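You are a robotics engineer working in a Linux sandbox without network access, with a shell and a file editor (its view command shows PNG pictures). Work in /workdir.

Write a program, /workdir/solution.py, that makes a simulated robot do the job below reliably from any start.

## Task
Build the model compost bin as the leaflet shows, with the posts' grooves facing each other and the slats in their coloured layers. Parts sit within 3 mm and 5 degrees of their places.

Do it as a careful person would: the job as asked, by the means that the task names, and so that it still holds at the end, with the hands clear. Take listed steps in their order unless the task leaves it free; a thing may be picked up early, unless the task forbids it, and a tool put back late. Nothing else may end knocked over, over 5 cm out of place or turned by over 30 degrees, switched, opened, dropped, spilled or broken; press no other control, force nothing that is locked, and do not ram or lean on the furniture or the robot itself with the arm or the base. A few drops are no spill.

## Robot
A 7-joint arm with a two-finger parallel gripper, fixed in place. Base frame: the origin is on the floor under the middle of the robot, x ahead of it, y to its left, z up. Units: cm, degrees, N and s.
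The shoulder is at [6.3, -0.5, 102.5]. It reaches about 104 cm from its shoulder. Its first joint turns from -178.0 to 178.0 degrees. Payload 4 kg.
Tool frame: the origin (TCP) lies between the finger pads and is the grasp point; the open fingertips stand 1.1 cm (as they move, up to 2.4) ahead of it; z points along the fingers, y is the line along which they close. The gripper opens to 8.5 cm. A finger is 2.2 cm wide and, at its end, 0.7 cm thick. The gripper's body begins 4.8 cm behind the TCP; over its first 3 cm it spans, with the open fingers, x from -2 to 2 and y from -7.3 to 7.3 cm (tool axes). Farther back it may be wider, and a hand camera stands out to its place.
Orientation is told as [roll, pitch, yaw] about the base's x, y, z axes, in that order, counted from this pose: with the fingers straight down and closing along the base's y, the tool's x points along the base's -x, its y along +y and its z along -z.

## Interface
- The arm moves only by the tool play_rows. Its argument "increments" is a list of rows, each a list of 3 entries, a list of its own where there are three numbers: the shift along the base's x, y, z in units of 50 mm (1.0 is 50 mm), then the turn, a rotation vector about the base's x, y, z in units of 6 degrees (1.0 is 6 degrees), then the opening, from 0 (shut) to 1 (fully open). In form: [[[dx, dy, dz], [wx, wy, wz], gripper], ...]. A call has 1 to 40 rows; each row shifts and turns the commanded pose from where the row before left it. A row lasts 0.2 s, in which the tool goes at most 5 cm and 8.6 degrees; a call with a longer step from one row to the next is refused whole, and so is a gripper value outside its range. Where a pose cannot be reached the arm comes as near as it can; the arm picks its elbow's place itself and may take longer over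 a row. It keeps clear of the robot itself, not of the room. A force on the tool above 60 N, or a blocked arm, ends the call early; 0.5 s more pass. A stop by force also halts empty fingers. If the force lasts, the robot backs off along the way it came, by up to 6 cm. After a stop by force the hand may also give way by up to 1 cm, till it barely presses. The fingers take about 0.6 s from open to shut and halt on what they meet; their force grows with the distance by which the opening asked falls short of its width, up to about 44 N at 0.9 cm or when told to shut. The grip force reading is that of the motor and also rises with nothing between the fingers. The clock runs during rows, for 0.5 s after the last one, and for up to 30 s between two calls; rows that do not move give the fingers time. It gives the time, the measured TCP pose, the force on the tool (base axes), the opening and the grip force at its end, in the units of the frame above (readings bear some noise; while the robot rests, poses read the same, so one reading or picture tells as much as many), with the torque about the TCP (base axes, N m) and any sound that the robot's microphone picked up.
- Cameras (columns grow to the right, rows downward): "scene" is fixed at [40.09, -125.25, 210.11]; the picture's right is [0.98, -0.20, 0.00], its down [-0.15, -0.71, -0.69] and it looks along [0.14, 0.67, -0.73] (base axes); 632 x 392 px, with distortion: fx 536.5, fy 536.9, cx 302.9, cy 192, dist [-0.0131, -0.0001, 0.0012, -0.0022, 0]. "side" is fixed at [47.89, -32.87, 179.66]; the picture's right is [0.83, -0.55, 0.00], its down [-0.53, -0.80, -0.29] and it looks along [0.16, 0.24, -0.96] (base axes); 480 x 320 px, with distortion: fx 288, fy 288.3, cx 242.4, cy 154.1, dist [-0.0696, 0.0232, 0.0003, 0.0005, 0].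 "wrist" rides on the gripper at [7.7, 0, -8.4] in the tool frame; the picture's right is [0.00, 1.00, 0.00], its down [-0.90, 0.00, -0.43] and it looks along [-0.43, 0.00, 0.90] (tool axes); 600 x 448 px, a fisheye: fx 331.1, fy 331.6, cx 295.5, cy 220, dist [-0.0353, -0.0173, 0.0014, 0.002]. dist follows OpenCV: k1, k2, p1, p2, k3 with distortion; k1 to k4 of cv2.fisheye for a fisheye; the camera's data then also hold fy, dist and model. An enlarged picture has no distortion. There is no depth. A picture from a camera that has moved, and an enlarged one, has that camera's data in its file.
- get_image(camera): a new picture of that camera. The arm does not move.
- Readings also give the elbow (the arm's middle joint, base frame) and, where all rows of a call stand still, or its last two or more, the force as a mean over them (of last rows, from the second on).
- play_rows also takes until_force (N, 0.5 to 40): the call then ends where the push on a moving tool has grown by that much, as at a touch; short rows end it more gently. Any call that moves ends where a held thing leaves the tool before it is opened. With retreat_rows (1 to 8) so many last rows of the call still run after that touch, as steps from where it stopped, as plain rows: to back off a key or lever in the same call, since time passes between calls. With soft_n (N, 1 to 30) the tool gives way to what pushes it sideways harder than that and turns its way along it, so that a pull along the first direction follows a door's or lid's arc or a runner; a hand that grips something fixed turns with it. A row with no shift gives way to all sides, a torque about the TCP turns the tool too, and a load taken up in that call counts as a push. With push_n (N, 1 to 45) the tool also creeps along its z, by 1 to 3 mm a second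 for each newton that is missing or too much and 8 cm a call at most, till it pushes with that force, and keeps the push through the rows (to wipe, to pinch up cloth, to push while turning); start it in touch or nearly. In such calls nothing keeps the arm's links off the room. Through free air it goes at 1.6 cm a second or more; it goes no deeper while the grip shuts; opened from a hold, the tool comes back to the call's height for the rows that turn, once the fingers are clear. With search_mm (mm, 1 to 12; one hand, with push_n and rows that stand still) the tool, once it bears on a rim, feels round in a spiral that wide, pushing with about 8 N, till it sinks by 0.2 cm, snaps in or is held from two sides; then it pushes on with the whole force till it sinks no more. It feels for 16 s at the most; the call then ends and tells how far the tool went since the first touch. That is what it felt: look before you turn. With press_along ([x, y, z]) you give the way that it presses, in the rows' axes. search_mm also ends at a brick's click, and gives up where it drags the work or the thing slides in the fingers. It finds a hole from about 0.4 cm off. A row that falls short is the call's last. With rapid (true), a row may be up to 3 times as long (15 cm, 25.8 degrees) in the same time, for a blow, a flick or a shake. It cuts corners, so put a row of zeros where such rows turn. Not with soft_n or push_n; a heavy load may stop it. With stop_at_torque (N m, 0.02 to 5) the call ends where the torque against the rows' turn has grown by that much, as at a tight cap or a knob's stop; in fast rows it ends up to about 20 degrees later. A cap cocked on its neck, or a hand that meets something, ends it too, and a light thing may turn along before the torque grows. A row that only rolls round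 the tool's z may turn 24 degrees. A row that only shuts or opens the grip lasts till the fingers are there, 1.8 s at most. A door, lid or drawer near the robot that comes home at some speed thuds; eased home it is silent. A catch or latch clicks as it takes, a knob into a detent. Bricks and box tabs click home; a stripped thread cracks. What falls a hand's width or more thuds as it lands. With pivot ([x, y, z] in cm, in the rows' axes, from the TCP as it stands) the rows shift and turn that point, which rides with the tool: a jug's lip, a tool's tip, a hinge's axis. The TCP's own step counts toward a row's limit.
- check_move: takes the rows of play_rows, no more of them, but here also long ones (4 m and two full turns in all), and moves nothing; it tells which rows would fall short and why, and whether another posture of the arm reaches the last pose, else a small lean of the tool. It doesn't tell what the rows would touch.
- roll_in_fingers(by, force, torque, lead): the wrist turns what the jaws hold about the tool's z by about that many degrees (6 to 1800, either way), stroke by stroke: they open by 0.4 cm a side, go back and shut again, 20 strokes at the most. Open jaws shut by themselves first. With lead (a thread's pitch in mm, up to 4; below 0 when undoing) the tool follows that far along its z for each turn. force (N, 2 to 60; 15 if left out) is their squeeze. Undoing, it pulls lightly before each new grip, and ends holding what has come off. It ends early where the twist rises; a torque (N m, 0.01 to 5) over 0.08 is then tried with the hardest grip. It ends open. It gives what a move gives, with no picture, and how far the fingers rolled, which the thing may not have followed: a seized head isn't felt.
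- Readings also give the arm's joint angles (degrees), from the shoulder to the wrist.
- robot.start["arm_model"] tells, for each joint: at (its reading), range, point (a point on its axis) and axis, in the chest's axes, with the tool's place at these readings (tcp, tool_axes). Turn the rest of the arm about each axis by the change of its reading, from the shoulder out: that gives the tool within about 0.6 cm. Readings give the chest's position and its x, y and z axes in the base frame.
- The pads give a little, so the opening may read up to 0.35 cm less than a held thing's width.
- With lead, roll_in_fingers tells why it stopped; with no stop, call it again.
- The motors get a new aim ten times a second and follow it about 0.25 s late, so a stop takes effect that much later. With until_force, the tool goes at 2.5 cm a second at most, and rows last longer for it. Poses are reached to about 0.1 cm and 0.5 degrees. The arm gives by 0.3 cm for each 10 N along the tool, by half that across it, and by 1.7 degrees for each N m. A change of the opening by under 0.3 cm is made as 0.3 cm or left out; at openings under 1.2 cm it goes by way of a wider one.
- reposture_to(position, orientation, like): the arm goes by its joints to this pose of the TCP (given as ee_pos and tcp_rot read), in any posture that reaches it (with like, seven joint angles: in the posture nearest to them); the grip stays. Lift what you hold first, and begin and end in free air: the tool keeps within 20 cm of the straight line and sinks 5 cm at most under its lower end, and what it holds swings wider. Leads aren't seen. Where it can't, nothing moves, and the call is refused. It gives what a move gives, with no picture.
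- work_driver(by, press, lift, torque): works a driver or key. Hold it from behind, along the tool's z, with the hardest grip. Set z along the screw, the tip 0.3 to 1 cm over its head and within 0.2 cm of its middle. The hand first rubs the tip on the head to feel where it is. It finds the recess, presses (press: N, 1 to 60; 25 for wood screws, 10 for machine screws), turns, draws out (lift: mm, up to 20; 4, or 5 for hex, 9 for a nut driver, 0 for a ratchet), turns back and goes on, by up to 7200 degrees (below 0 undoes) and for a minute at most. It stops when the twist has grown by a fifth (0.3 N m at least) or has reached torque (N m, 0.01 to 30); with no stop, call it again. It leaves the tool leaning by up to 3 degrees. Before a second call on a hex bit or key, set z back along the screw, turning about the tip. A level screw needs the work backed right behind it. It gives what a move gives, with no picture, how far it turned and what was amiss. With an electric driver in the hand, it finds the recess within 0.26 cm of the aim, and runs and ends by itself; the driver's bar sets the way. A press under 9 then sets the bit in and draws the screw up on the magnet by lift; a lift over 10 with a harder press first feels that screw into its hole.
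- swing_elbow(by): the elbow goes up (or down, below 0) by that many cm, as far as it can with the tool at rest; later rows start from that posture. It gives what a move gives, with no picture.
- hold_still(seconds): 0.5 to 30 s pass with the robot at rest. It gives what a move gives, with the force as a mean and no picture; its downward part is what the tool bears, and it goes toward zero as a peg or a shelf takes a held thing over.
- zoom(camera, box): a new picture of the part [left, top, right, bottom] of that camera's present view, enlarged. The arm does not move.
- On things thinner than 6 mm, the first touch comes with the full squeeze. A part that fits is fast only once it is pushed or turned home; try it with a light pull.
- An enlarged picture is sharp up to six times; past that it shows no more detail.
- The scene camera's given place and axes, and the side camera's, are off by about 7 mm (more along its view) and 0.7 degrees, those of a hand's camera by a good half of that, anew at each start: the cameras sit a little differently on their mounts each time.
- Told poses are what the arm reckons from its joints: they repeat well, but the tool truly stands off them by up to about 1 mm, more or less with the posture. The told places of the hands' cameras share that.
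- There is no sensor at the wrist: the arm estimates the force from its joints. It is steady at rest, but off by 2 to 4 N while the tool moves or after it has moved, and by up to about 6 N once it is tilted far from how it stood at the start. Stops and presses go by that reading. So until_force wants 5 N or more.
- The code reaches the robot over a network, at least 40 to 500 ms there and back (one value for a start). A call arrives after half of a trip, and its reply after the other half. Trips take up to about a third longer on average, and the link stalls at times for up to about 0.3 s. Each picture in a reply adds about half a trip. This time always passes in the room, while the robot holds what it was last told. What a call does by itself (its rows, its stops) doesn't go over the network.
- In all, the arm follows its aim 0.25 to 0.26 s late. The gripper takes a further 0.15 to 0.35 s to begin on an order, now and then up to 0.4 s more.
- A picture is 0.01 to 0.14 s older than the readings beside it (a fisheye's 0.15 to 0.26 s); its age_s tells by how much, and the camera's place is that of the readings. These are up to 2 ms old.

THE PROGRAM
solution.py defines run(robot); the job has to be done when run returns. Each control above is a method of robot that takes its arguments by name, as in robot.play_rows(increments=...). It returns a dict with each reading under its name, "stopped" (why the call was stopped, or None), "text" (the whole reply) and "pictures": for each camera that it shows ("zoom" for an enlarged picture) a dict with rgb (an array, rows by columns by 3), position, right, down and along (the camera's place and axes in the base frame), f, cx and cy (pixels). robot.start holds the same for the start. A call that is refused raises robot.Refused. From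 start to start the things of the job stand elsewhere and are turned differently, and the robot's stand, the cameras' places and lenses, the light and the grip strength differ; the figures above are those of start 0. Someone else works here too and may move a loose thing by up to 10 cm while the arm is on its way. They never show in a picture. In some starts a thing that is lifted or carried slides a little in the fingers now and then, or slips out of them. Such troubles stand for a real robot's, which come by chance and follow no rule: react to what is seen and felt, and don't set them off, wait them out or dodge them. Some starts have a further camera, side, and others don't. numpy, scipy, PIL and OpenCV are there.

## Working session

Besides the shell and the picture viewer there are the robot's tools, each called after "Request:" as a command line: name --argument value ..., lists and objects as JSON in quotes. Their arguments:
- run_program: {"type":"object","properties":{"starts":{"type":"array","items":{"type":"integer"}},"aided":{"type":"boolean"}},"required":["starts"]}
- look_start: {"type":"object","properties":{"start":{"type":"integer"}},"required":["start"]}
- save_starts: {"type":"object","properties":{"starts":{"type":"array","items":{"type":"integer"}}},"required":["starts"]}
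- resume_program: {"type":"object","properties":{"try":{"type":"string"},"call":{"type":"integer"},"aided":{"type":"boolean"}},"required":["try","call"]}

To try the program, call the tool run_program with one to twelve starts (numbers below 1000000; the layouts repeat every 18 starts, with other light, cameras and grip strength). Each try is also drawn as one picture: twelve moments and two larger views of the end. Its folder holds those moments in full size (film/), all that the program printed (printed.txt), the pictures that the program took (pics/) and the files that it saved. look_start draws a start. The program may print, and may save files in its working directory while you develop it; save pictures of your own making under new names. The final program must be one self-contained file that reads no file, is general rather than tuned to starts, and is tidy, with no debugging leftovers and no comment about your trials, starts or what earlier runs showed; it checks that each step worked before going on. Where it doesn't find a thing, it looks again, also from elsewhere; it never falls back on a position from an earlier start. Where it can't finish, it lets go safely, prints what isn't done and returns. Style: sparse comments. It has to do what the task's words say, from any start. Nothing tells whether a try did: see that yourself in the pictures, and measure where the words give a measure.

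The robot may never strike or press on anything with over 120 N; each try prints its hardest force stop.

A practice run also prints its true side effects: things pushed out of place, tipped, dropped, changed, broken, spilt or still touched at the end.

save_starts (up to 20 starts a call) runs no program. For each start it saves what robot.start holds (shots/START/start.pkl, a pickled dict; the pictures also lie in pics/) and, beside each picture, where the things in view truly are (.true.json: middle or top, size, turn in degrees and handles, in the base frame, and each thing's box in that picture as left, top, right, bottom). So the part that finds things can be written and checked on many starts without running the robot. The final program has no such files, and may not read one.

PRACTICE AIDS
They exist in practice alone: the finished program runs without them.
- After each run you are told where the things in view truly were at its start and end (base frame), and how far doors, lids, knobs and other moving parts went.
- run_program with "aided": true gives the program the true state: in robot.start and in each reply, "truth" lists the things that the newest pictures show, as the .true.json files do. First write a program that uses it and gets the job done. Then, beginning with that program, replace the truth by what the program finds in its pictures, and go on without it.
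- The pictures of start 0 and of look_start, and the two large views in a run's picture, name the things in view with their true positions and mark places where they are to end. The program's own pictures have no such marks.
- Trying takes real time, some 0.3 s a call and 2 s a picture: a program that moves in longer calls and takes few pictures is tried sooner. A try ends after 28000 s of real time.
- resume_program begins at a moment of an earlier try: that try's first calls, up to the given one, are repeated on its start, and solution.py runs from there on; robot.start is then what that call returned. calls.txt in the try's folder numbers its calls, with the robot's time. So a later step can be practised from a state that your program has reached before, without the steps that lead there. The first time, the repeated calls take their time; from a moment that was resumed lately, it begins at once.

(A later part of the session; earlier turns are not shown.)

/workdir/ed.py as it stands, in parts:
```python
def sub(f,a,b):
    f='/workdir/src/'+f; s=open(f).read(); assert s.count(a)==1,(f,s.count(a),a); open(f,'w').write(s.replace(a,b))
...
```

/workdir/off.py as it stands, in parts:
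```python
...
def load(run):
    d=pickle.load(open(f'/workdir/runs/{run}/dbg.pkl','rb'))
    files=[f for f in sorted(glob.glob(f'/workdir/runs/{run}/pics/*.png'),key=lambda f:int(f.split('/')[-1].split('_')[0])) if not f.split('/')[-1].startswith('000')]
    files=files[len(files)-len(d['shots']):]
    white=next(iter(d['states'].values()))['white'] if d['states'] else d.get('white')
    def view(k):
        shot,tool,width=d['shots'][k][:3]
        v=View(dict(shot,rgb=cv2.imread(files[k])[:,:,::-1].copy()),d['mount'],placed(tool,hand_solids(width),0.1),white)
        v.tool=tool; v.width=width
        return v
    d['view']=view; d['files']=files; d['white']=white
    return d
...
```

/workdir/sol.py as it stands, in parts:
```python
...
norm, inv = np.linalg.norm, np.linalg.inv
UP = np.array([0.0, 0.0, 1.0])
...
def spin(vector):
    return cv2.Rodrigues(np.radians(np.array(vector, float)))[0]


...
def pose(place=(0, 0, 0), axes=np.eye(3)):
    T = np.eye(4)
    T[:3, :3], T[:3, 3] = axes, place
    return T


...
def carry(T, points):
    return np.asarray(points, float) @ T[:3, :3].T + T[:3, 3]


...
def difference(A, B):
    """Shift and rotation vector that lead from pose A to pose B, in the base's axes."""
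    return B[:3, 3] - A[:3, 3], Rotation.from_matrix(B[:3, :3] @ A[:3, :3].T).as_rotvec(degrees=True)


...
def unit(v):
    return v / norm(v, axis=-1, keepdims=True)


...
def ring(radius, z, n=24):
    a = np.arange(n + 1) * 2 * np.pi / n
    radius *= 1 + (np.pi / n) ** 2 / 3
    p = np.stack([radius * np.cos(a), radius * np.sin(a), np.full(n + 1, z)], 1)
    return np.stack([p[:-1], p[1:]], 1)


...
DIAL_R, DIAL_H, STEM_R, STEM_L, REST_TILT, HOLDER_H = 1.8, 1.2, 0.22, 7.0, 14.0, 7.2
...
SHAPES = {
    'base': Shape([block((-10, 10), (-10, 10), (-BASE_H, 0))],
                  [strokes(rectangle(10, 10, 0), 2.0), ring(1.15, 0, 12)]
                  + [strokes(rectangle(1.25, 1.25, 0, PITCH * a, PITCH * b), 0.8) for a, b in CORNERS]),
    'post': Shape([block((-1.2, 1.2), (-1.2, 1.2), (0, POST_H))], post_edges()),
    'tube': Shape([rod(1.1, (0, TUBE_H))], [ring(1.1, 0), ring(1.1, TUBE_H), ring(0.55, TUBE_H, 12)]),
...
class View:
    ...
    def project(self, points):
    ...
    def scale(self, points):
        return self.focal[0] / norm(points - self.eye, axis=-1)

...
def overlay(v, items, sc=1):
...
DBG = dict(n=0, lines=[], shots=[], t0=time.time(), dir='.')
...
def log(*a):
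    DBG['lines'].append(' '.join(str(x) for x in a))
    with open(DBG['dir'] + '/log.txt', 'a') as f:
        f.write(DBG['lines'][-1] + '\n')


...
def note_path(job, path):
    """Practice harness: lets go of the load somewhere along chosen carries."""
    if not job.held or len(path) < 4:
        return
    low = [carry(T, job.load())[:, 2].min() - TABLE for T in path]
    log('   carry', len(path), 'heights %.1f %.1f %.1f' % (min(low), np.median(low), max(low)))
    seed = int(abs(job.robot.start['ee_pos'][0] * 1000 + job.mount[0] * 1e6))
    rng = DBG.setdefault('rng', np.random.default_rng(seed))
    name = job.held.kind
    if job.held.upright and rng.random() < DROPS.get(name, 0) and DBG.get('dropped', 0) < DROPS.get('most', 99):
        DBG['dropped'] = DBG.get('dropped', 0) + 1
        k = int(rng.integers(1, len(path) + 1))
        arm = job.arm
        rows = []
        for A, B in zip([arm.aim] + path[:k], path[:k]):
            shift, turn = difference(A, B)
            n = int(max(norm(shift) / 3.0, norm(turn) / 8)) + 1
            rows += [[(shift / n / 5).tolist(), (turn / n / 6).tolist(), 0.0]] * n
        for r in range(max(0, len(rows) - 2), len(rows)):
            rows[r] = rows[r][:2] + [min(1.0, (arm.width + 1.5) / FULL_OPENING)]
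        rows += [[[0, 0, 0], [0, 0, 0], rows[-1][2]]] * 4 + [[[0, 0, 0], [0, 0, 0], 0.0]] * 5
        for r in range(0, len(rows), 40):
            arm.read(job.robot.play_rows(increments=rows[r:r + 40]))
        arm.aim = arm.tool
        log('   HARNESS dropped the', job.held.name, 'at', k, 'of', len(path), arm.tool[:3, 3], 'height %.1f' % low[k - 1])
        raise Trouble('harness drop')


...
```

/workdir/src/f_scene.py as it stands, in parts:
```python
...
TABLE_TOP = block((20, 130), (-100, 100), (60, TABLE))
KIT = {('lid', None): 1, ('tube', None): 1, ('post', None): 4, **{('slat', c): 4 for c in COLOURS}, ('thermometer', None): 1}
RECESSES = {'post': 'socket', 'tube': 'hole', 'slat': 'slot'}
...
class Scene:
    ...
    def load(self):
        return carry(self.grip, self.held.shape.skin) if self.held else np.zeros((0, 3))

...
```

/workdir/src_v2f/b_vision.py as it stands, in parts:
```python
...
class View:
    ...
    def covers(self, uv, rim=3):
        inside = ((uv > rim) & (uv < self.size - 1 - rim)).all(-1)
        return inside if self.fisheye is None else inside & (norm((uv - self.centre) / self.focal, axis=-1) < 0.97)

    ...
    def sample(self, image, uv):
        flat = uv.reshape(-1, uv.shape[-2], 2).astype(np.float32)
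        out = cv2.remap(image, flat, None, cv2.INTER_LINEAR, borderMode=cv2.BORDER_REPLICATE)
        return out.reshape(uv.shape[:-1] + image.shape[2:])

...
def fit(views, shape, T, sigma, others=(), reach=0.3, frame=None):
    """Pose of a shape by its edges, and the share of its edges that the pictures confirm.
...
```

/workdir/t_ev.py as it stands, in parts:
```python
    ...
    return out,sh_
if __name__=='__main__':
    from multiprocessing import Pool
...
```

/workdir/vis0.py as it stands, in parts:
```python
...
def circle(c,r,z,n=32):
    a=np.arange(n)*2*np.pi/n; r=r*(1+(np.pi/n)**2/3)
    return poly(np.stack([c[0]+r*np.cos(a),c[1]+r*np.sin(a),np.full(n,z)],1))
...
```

View /workdir/view/t.png

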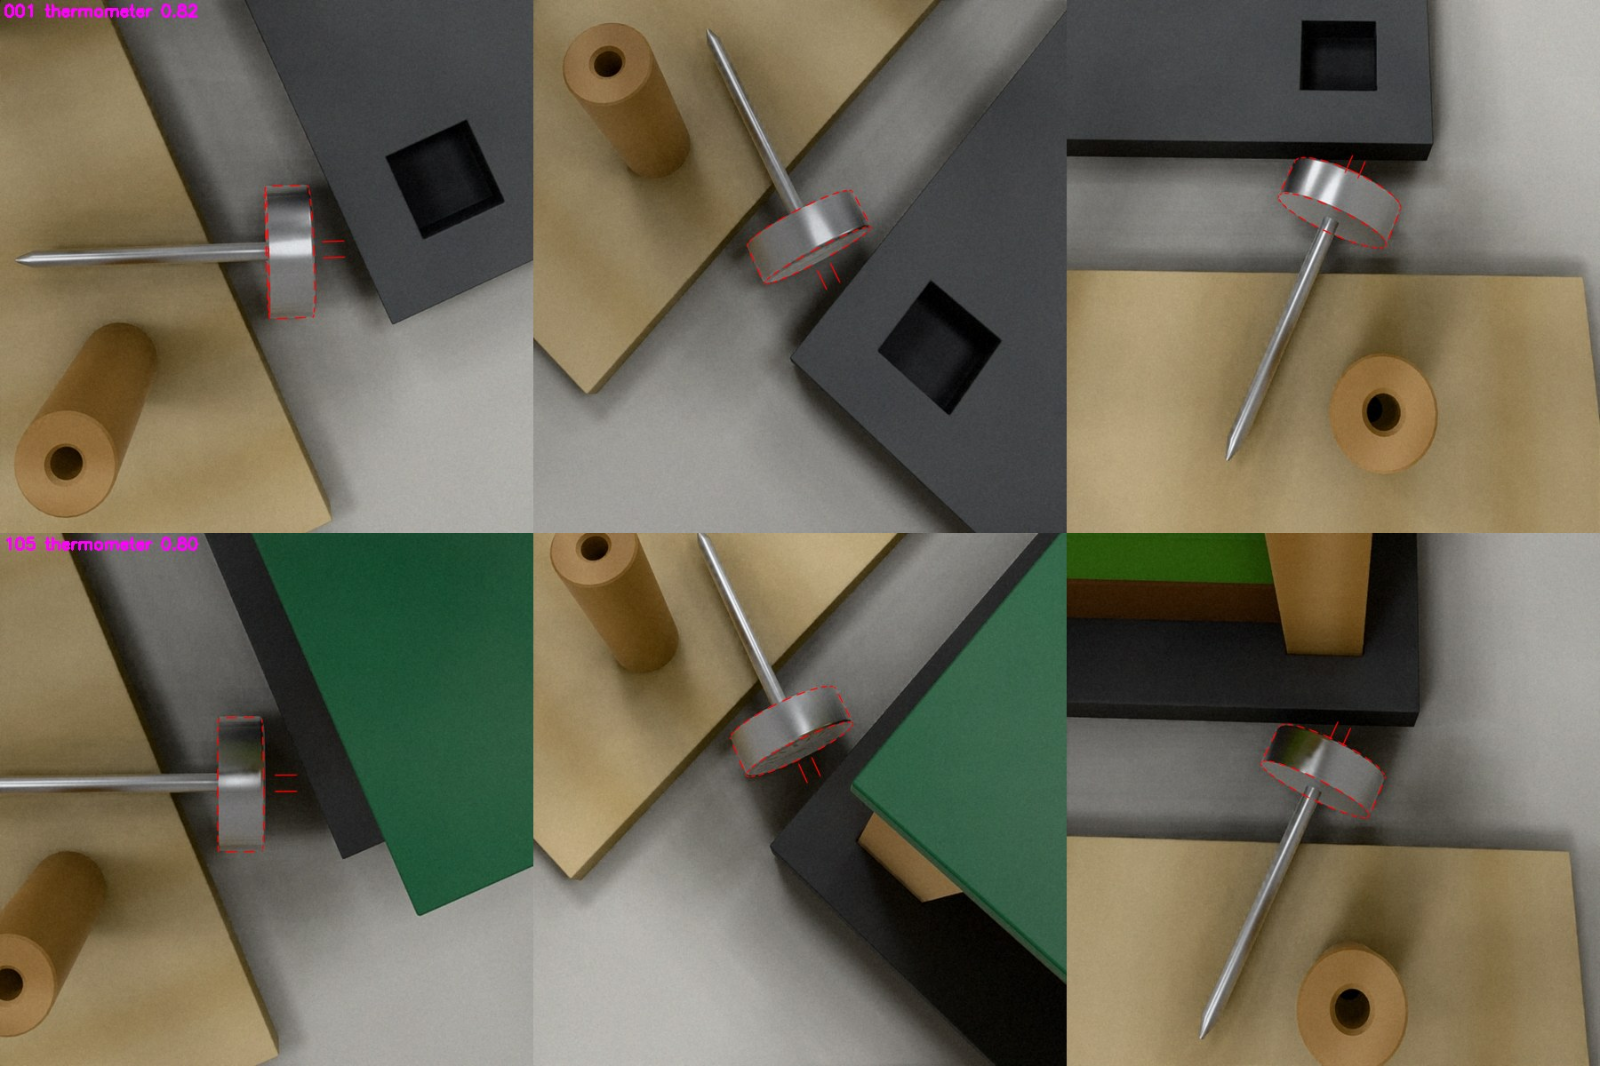

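```bash
cd /workdir && ls *.py | tr '\n' ' '; grep -n "def locate_thermometer" -A26 src/f_scene.py; grep -n "def measure_grip" -A24 src/f_scene.py; grep -n "def keep" -A14 src/f_scene.py; cat > t_tip0.py <<'E'
from off import *
import os
tiles=[]
for r in sorted(glob.glob('runs/02[0128]_*')+glob.glob('runs/030_*')):
    if not os.path.exists(r+'/dbg.pkl'): continue
    d=load(r.split('/')[1])
    for g in d['grips']:
        if g['kind']!='thermometer': continue
        v=d['view'](g['shot']); T=g['found']
        if T[2,2]<0.5: continue
        tip=carry(T,[[0,0,-STEM_L]])[0]; uv=v.project(tip); s=v.scale(tip)
        k=50/s*1.0
        M=np.array([[k,0,80-k*uv[0]],[0,k,80-k*uv[1]]])
        im=cv2.warpAffine(v.rgb,M,(160,200),flags=cv2.INTER_CUBIC)
        for z,rad in ((-STEM_L+0.6,STEM_R),(-STEM_L,0.05)):
            for p in v.project(carry(T,ring(rad,z,10)[:,0])): cv2.circle(im,tuple((p@M[:,:2].T+M[:,2]).astype(int)),1,(255,0,255),-1)
        im=np.ascontiguousarray(im[::-1,::-1,::-1]); cv2.putText(im,r[-2:]+' %.0f'%np.degrees(np.arccos(unit(v.eye-tip)@T[:3,2])),(2,14),0,0.5,(0,255,255),1); tiles.append(im)
tiles+=[tiles[0]*0]*(-len(tiles)%10)
cv2.imwrite('view/t.png',np.vstack([np.hstack(tiles[k:k+10]) for k in range(0,len(tiles),10)]))
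E
python t_tip0.py
```

```text
ba.py ba2.py build.py col.py data.py devlib.py dump.py e1.py e10.py e2.py e3.py e4.py e5.py e6.py e7.py e8.py e9.py ed.py ends.py exp1.py final_v2f.py gs.py lint.py mont.py montage.py off.py sh.py sol.py sol_before.py solution.py summ.py t1.py t2.py t3.py t4.py t5.py t6.py t66.py t7.py t8.py t9.py t_a.py t_amb.py t_b.py t_board.py t_cal.py t_cs.py t_det.py t_ds.py t_ev.py t_ev2.py t_ex.py t_ex2.py t_exp.py t_fl.py t_gr.py t_gr2.py t_gr3.py t_gr4.py t_gr5.py t_gr6.py t_lat.py t_lv.py t_lv2.py t_ortho.py t_plan.py t_s.py t_slip.py t_slot.py t_st.py t_tab.py t_th.py t_th2.py t_tint.py t_w.py t_w2.py vis0.py 509:    def locate_thermometer(self, part, place):
510-        """Finds the thermometer, lying or standing on its dial, from the place of its head."""
511-        head, world, others = np.array([*place[:2], self.floor(place) + DIAL_R]), self.world(), self.screens()
512-        views = self.views_of(head + ring(7.0, 0, 8)[:, 0], [(0, 22, 0, 25), (65, 0, 0, 25), (-65, 0, 0, 25)], 0)
513-        guesses = [raised(p.T, HOLDER_H) for p in self.fixtures if p.kind == 'holder' and norm(p.T[:2, 3] - head[:2]) < 4]
514-        for floor in {self.floor(head + d) for d in ring(1.5, 0, 8)[:, 0]}:
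515-            guesses.append(pose([*head[:2], floor + DIAL_H], rx(180)))
516-            for heading, tilt in itertools.product(range(0, 360, 8), (14.5, 7, 0, -7, -13, 22)):
517-                T = pose([*head[:2], floor + DIAL_R + 0.1], rz(heading) @ ry(90 - tilt)) @ pose(-DIAL_H / 2 * UP)
518-                if -0.6 < world.gap(carry(T, np.outer([-3, -4, -5, -6, -7], UP))) < (0.9 if tilt else 9):
519-                    guesses.append(T)
520-        guesses = scan(views, part.shape, guesses, 2.6, 0.2, others, 6) + part.hints
521-        T, share = max((fit(views, part.shape, T, FREE, others, 0.4) for T in guesses), key=lambda f: f[1])
522-        show('thermometer', views, part.shape, guesses[0], T, others, share)  #DBG
523-        return norm(T[:2, 3] - head[:2]) < 5 and self.keep(part, pose(T[:3, 3], along(T[:3, 2])), share)
236:    def measure_grip(self, levelled=False):
237-        """Finds how the held part sits between the fingers; returns whether it clearly sits as it did."""
238-        part, tool = self.held, self.arm.tool
239-        T, lens = tool @ self.grip, self.lens_at(tool)
240-        lens.hand = self.in_the_way(tool, False)
241-        points = carry(T, lens.visible(part.shape, T, ()).mean(1))
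242-        views = [self.picture(points, 0.5, False)]
243-        pads = tool @ pose([0, 0, fingertip(self.arm.width) - 1.0])
244-        sigma = IN_HAND * ([1, 1, 1, 6, 1, 6] if self.arm.width > 2.7 or part.kind == 'thermometer' else 1)
245-        found, share = fit_held(views, part.shape, T, sigma, pads, levelled)
246-        keep_grip(part, T, sigma, pads, found, self)  #DBG
247-        show('grip ' + part.name, views, part.shape, T, found, (), share, pads)  #DBG
248-        if share < (0.58 if part.kind in ('post', 'slat') else 0.45):
249-            self.slack = 3.5
250-            raise Trouble('cannot see how the %s is held' % part.name)
251-        self.grip, self.slack = inv(tool) @ found, 0.0
252-        shift, turn = difference(T, found)
253-        return share > 0.85 and norm(shift) + norm(turn) / 12 < 0.2
254-
255-
256-# ---------------------------------------------------------------- finding the parts
257-
258-ALL_ROUND = [(0, 45, 0, 24), (0, 20, 13, 23), (0, -8, 0, 24), (0, 20, -13, 23)]
259-WIDE_ROUND = [(0, 12, 0, 36), (0, 26, 12, 34), (0, 26, -12, 34), (0, -4, 0, 34)]
260-BOARD_TOP = TABLE + BOARD_H
447:    def keep(self, part, T, share):
448-        """Puts a part on the map if the pictures confirm it and it rests on something."""
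449-        solid = skin(part.shape.solids[:1 if part.kind == 'thermometer' else None], 0.4)
450-        gap = Solids(self.screens() + [TABLE_TOP]).gap(carry(T, solid))
451-        log('   keep', part.name, '%.2f gap %.2f' % (share, gap), carry(T, part.shape.middle), T[:3, 0], T[:3, 2], true_place(self, part, T))  #DBG
452-        if share < 0.5 or not (-1.7 if part.kind != 'thermometer' else -0.5) < gap < 0.4:
453-            return False
454-        part.T = T
455-        self.loose.append(part)
456-        self.lost.pop(part.name, None)
457-        return True
458-
459-    def examine(self, part, place):
460-        """Looks from four sides for a part that lies any way up near a place."""
461-        if part.kind == 'thermometer':
```

View /workdir/view/t.png

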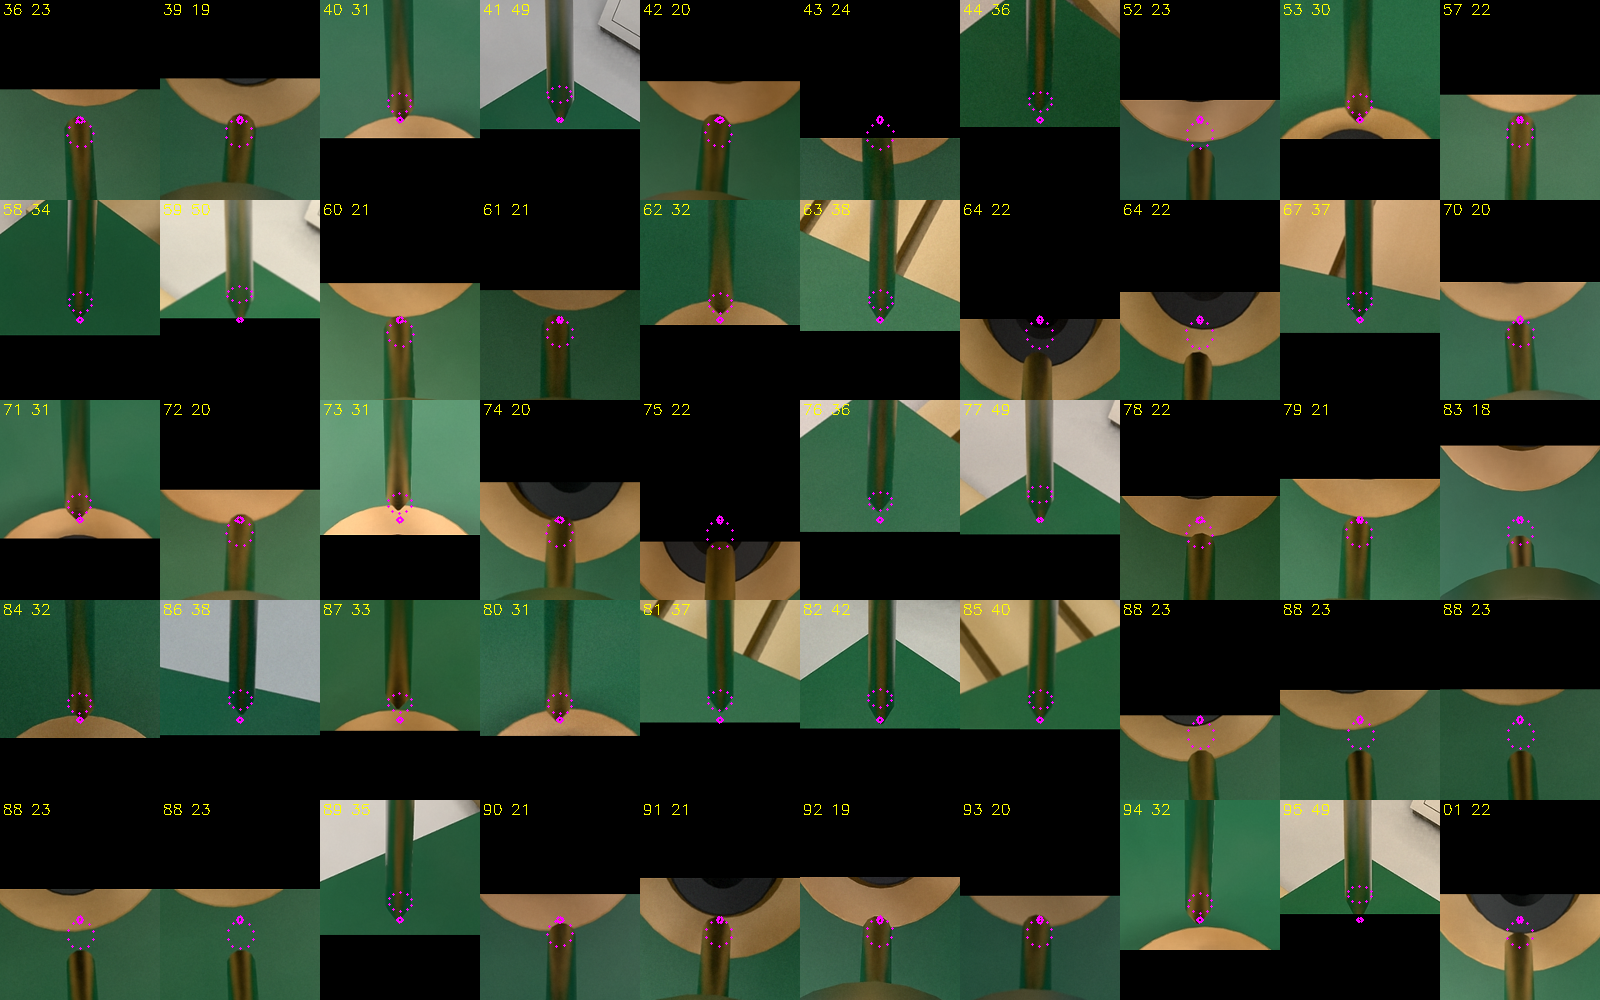

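```bash
cd /workdir && cat t_th2.py | head -50; cat runs/029_start100/pics/688_zoom.json; grep -n "def fit_held" -A32 src/b_vision.py; grep -n "class Plank" -B22 src/a_geom.py | head -5; grep -c . src/*.py
```

```text
from off import *
import sys
sol.log=lambda *a:None; sol.show=lambda *a,**k:None
ims=[]
def go(j,views,truth,tag,part=None):
    spots=[]
    j.locate_thermometer=lambda part,place: spots.append(place)
    got={}
    def sp(part,plan,count,contrast):
        got['plan']=plan
        sol.log=lambda *a:got.update(l=a[2])
        return Job.spots(j,part,plan,count,contrast)
    j.spots=sp
    t=time.time(); j.search_thermometer(part or Part('thermometer',np.eye(4)),views,5)
    print(tag,'%.0fs'%(time.time()-t),[(round(float(norm(s-truth[:2])),1),v) for s,v in got['l']])
    p=got['plan'][:,:400]; im=cv2.cvtColor(np.clip(p*1200,0,255).astype(np.uint8),cv2.COLOR_GRAY2BGR)
    cv2.circle(im,(int((truth[1]+80)/CELL),int((truth[0]-24)/CELL)),16,(0,0,255)); cv2.putText(im,tag,(3,14),0,0.5,(0,255,255)); ims.append(im)
for run in ['015_start%d'%k for k in (1,10,11,14,2,4,5,7,8)]+['016_start0','016_start3']:
    d=load(run); j=bare(d)
    th=[p for p in j.loose if p.kind=='thermometer']
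    if not th: print(run,'no th'); continue
    j.loose.remove(th[0])
    k0=[k for k in range(len(d['shots'])) if d['shots'][k][0].get('model')!='fisheye' and d['shots'][k][0]['f']<900]
    first=next(k for k in range(4,60) if all(i in k0 for i in range(k,k+8)) and abs(d['shots'][k][1][1,3]-j.fixtures[0].T[1,3])<14 and d['shots'][k][1][2,3]>100)
    go(j,[d['view'](k) for k in range(first,first+8)],carry(th[0].T,[0,0,.6]),run)
st=d['states'][max(k for k in d['states'] if k<=559)]
unpack_state(j,st); th=j.loose[0]; j.lose(th)
truth=np.array([56.5,-24.2,0])
go(j,[d['view'](k) for k in range(119,123)],truth,'examine',th)
go(j,[d['view'](k) for k in range(126,137)],truth,'survey',th)
ims+=[ims[0]*0]*(-len(ims)%5)
cv2.imwrite('view/a.png',np.vstack([np.hstack(ims[k:k+5]) for k in range(0,len(ims),5)]))
{"position": [53.78, -21.71, 112.9], "right": [0.8487, -0.5288, -0.009], "down": [-0.368, -0.5783, -0.7282], "along": [0.3798, 0.6213, -0.6854], "f": 1337.6, "cx": 276.5, "cy": -85.1, "age_s": 0.201}152:def fit_held(views, shape, T, sigma, pads, levelled=False):
153-    """Pose of a held part: as it was taken or levelled, unless a slide along the pads fits clearly better."""
154-    shifts = sorted(np.r_[-0.45:0.5:0.15], key=abs) if levelled else [0]
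155-    firm = max((fit(views, shape, T @ pose([x, 0, 0]), sigma * [0.3, 1, 0.2, 1, 0.1, 1], (), 0.15, pads) for x in shifts),
156-               key=lambda f: f[1])
157-    if firm[1] > (0.74 if levelled else 0.95):
158-        return firm
159-
160-    def pivoted(angles):
161-        return [pads @ turned(ry(a)) @ inv(pads) @ T for a in angles]
162-
163-    def merit(found):
164-        change = np.r_[difference(np.eye(4), inv(pads) @ found[0] @ inv(T) @ pads)] / sigma
165-        return found[1] - 0.1 * np.log1p(0.1 * norm(change[::2]) ** 2)
166-
167-    plane = pads[:3, [0, 2]].T
168-    near, far = pivoted(np.r_[-18:19:1.5]), pivoted(np.r_[19.5:39:1.5, -19.5:-39:-1.5])
169-    sunk = [shifted(S, 2.4 * plane[1]) for S in near]
170-    guesses = [T] + [S for around, span in ((near, 0.5), (near, 1.4), (far, 0.7), (sunk, 1.2))
171-                     for S in scan(views, shape, around, span, span / 16, (), 3, plane)]
172-    slid = max((fit(views, shape, S, sigma, (), 0.15, pads) for S in guesses), key=merit)
173-    if slid[1] < 0.7:
174-        slid = max([slid] + [fit(views, shape, S, sigma * [1, 3, 1, 6, 1, 6], (), 0.4, pads) for S in guesses], key=merit)
175-    log('     tight %.2f loose %.2f' % (firm[1], slid[1]), np.r_[difference(np.eye(4), inv(pads) @ slid[0] @ inv(T) @ pads)])  #DBG
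176-    return slid if merit(slid) > firm[1] + 0.05 else firm
177-
178-
179-def calibrate(views, base, mount, others=()):
180-    """Error of the camera's mount and pose of the base, from pictures of the base."""
181-    shape = SHAPES['base']
182-    flat = [2, 2, 1, 0.2, 0.2, 5]
183-    seen = []
184-    for v in views:
208-        self.skin = skin(solids, 0.8)
209-        self.middle = (self.skin.min(0) + self.skin.max(0)) / 2
210-        self.points, self.normals = patches(solids[0])
211-
212-    def facets(self, T, eye):
src/a_geom.py:213
src/b_vision.py:170
src/c_detect.py:132
src/d_arm.py:126
src/e_plan.py:185
src/f_scene.py:460
src/g_job.py:439
src/z_dbg.py:149
```

```bash
cd /workdir && cat > t_tip1.py <<'E'
from off import *
import os
ims=[]
for r in ('021_start64','028_start88','028_start89','022_start77'):
    d=load(r); g=[g for g in d['grips'] if g['kind']=='thermometer' and g['found'][2,2]>0.5][0]
    v=d['view'](g['shot'])
    ims.append(np.vstack([overlay(v,[(SHAPES['thermometer'],T,(),(255,0,0))]) for T in (g['T'],g['found'])]))
cv2.imwrite('view/t.png',np.hstack(ims))
E
python t_tip1.py
```

```text
(no output)
```

View /workdir/view/t.png

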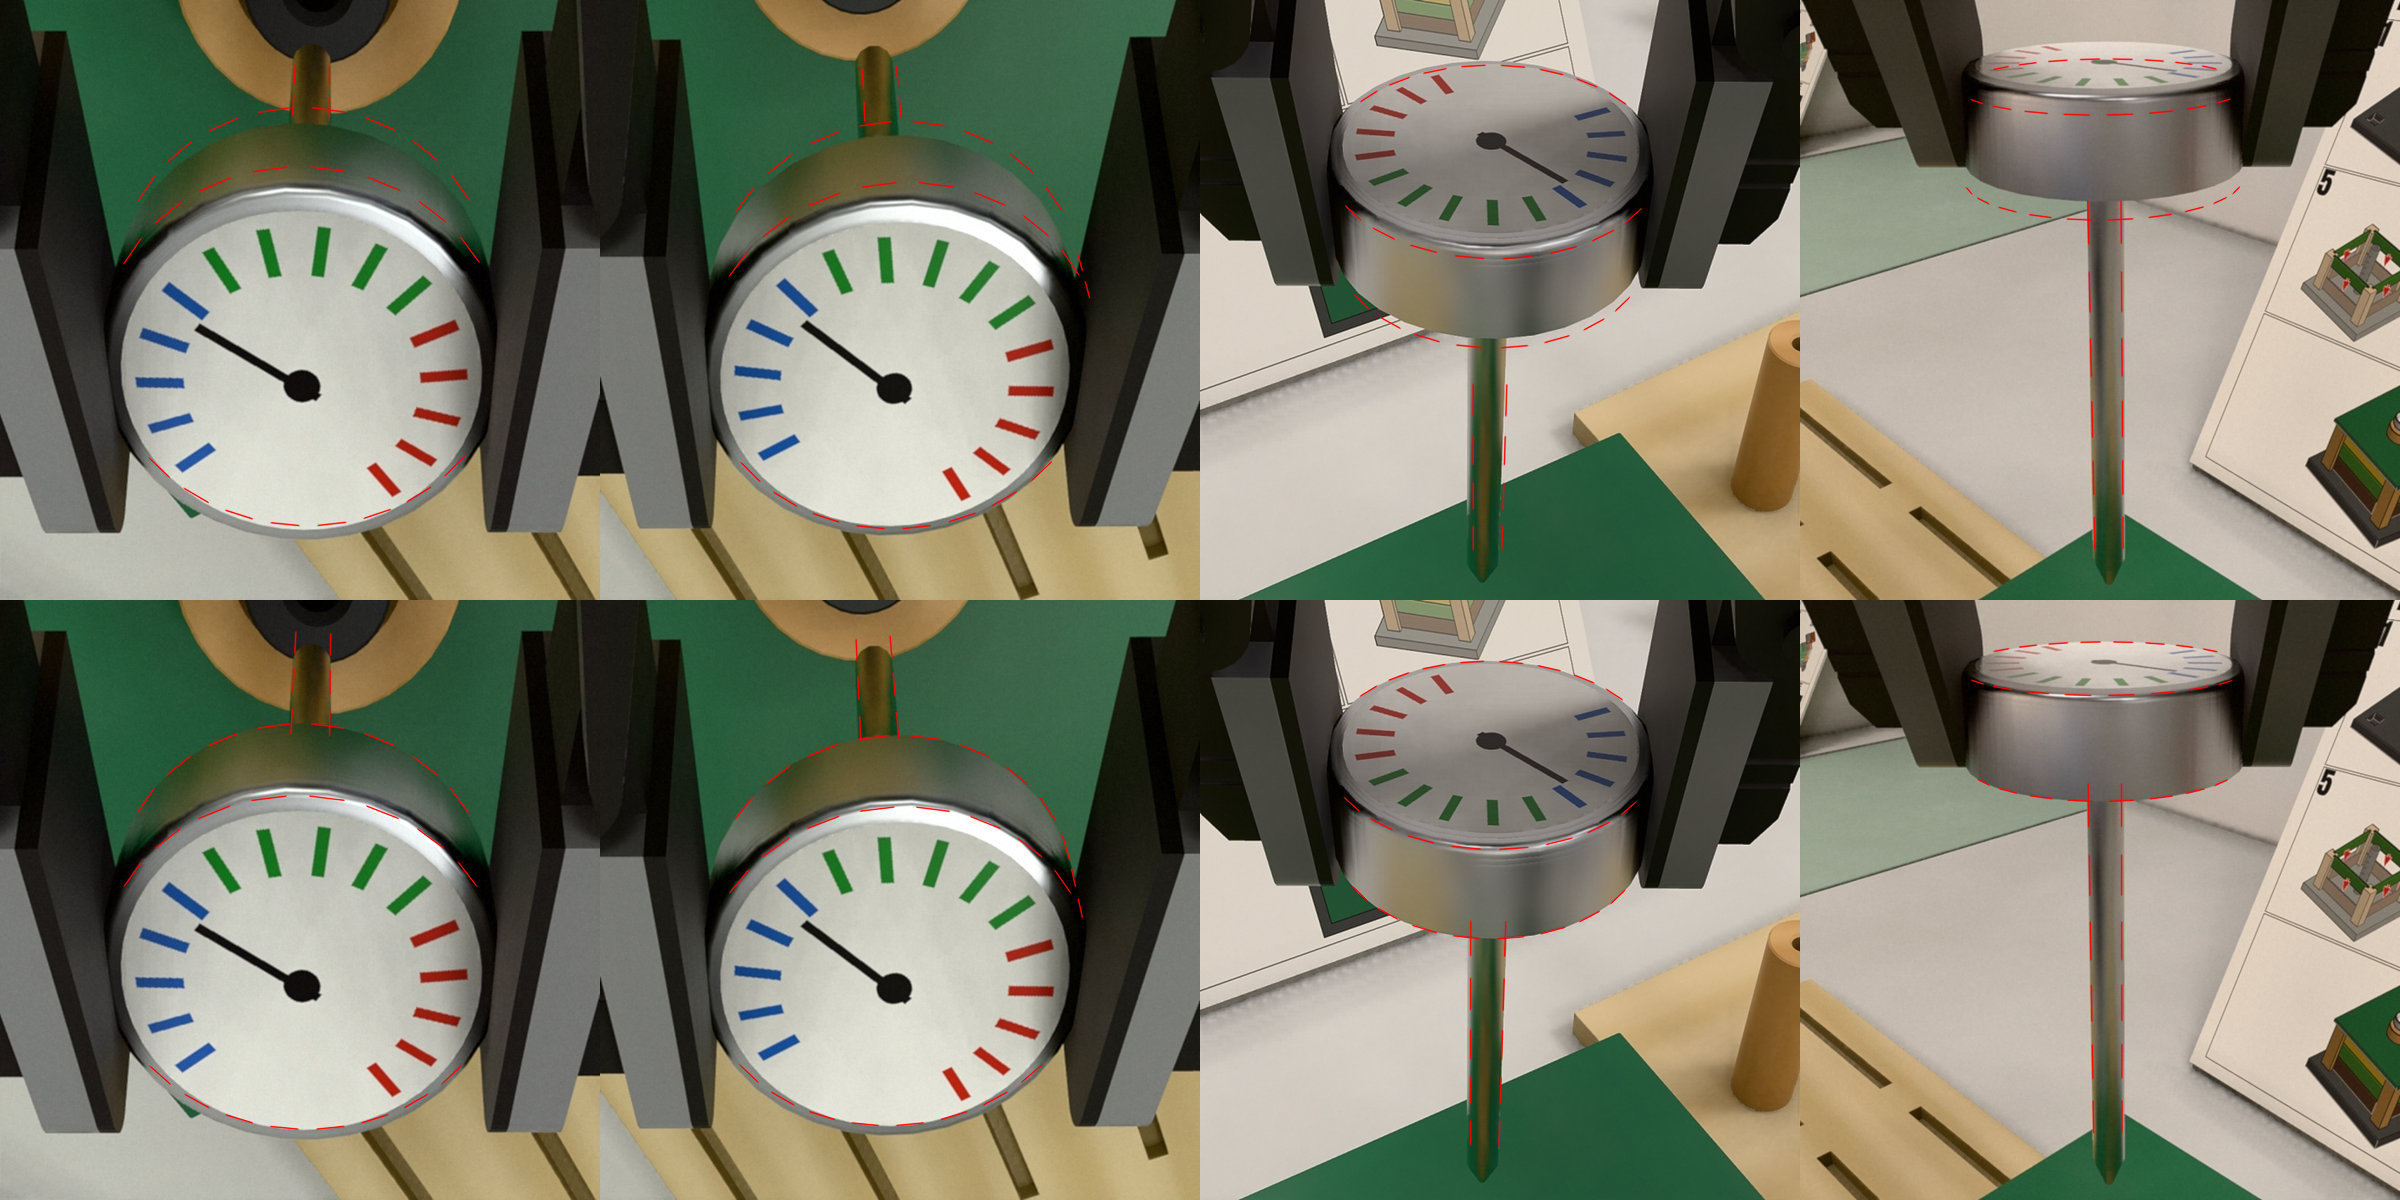

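```bash
cd /workdir && python - <<'E'
from ed import *
sub('b_vision.py',"""def calibrate(views, base, mount, others=()):""",'''def fit_tip(view, T, pads):
    """The held thermometer's pose, swung till its stem ends where the picture shows it to; None if no end shows."""
    shape, across = SHAPES['thermometer'], pads[:3, 1]
    swings = [T @ pose(DIAL_H / 2 * UP, spin(a * across @ T[:3, :3])) @ pose(-DIAL_H / 2 * UP) for a in np.arange(-13, 13.1, 0.25)]
    tips = np.array([carry(S, -STEM_L * UP) for S in swings])
    outwards = np.argsort(norm(view.project(tips) - view.project(T[:3, 3]), axis=1))
    uv = view.project(tips[outwards, None] + np.outer([-0.42, -0.34, 0.34, 0.42, -0.12, -0.06, 0, 0.06, 0.12], across))
    colours = np.log(view.sample(cv2.GaussianBlur(view.image, (0, 0), 1.2), uv) + 25)
    contrast = np.minimum(*(norm(colours[:, 4:] - colours[:, k:k + 2].mean(1, keepdims=True), axis=2) for k in (0, 2)))
    stem = np.clip(np.sort(contrast)[:, -2:].mean(1) / 0.12 - 1, 0, 1)
    ending = np.correlate(np.where(view.covers(uv).all(1), stem, 0.5), np.r_[np.full(10, 1 / 10), np.full(10, -1 / 10)], 'same')
    k = 10 + ending[10:-10].argmax()
    DBG['tip'] = stem, ending, k  #DBG
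    if ending[k] < 0.55:
        return None
    tip = tips[outwards[k]]
    sight = unit(tip - view.eye)
    frame = pose(tip, np.stack([np.cross(across, sight), across, sight], 1))
    return fit([view], shape, swings[outwards[k]], [0.01, 0.1, 0.3, 1.5, 2.0, 0.01], (), 0.15, frame)[0]


def calibrate(views, base, mount, others=()):''')
E
python build.py --lib; cat > t_tip2.py <<'E'
from off import *
import os,json
def grips():
    for r in sorted(glob.glob('runs/01[5-9]_*')+glob.glob('runs/02[0128]_*')+glob.glob('runs/03[0-9]_*')):
        if not os.path.exists(r+'/dbg.pkl'): continue
        try: d=load(r.split('/')[1])
        except Exception: continue
        for g in d.get('grips') or []:
            if g['kind']=='thermometer' and g['found'][2,2]>0.5 and d['shots'][g['shot']][2]>2: yield r[-2:],d['view'](g['shot']),g
def tile(v,T,T0,txt):
    tip=carry(T,[[0,0,-STEM_L]])[0]; uv=v.project(tip); s=v.scale(tip)
    k=50/s*1.0
    M=np.array([[k,0,80-k*uv[0]],[0,k,80-k*uv[1]]])
    im=cv2.warpAffine(v.rgb,M,(160,160),flags=cv2.INTER_CUBIC)
    for S,c in ((T0,(0,200,255)),(T,(255,0,255))):
        cv2.circle(im,tuple((v.project(carry(S,-STEM_L*UP))@M[:,:2].T+M[:,2]).astype(int)),2,c,-1)
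    im=np.ascontiguousarray(im[::-1,::-1,::-1]); cv2.putText(im,txt,(2,14),0,0.45,(0,255,255),1); return im
def sheet(tiles,n=10):
    tiles+=[tiles[0]*0]*(-len(tiles)%n)
    cv2.imwrite('view/t.png',np.vstack([np.hstack(tiles[k:k+n]) for k in range(0,len(tiles),n)]))
if __name__=='__main__':
    tiles=[]
    for name,v,g in grips():
        T=fit_tip(v,g['found'],g['pads']); stem,ending,k=DBG['tip']
        d=np.zeros(6) if T is None else np.r_[difference(np.eye(4),inv(g['pads'])@T@inv(g['T'])@g['pads'])]
        tiles.append(tile(v,g['found'] if T is None else T,g['found'],'%s %.2f %s'%(name,ending[k],'NONE' if T is None else '%.1f %.1f'%(d[4],d[3]))))
    sheet(tiles)
E
python t_tip2.py
```

```text
2285 lines
```

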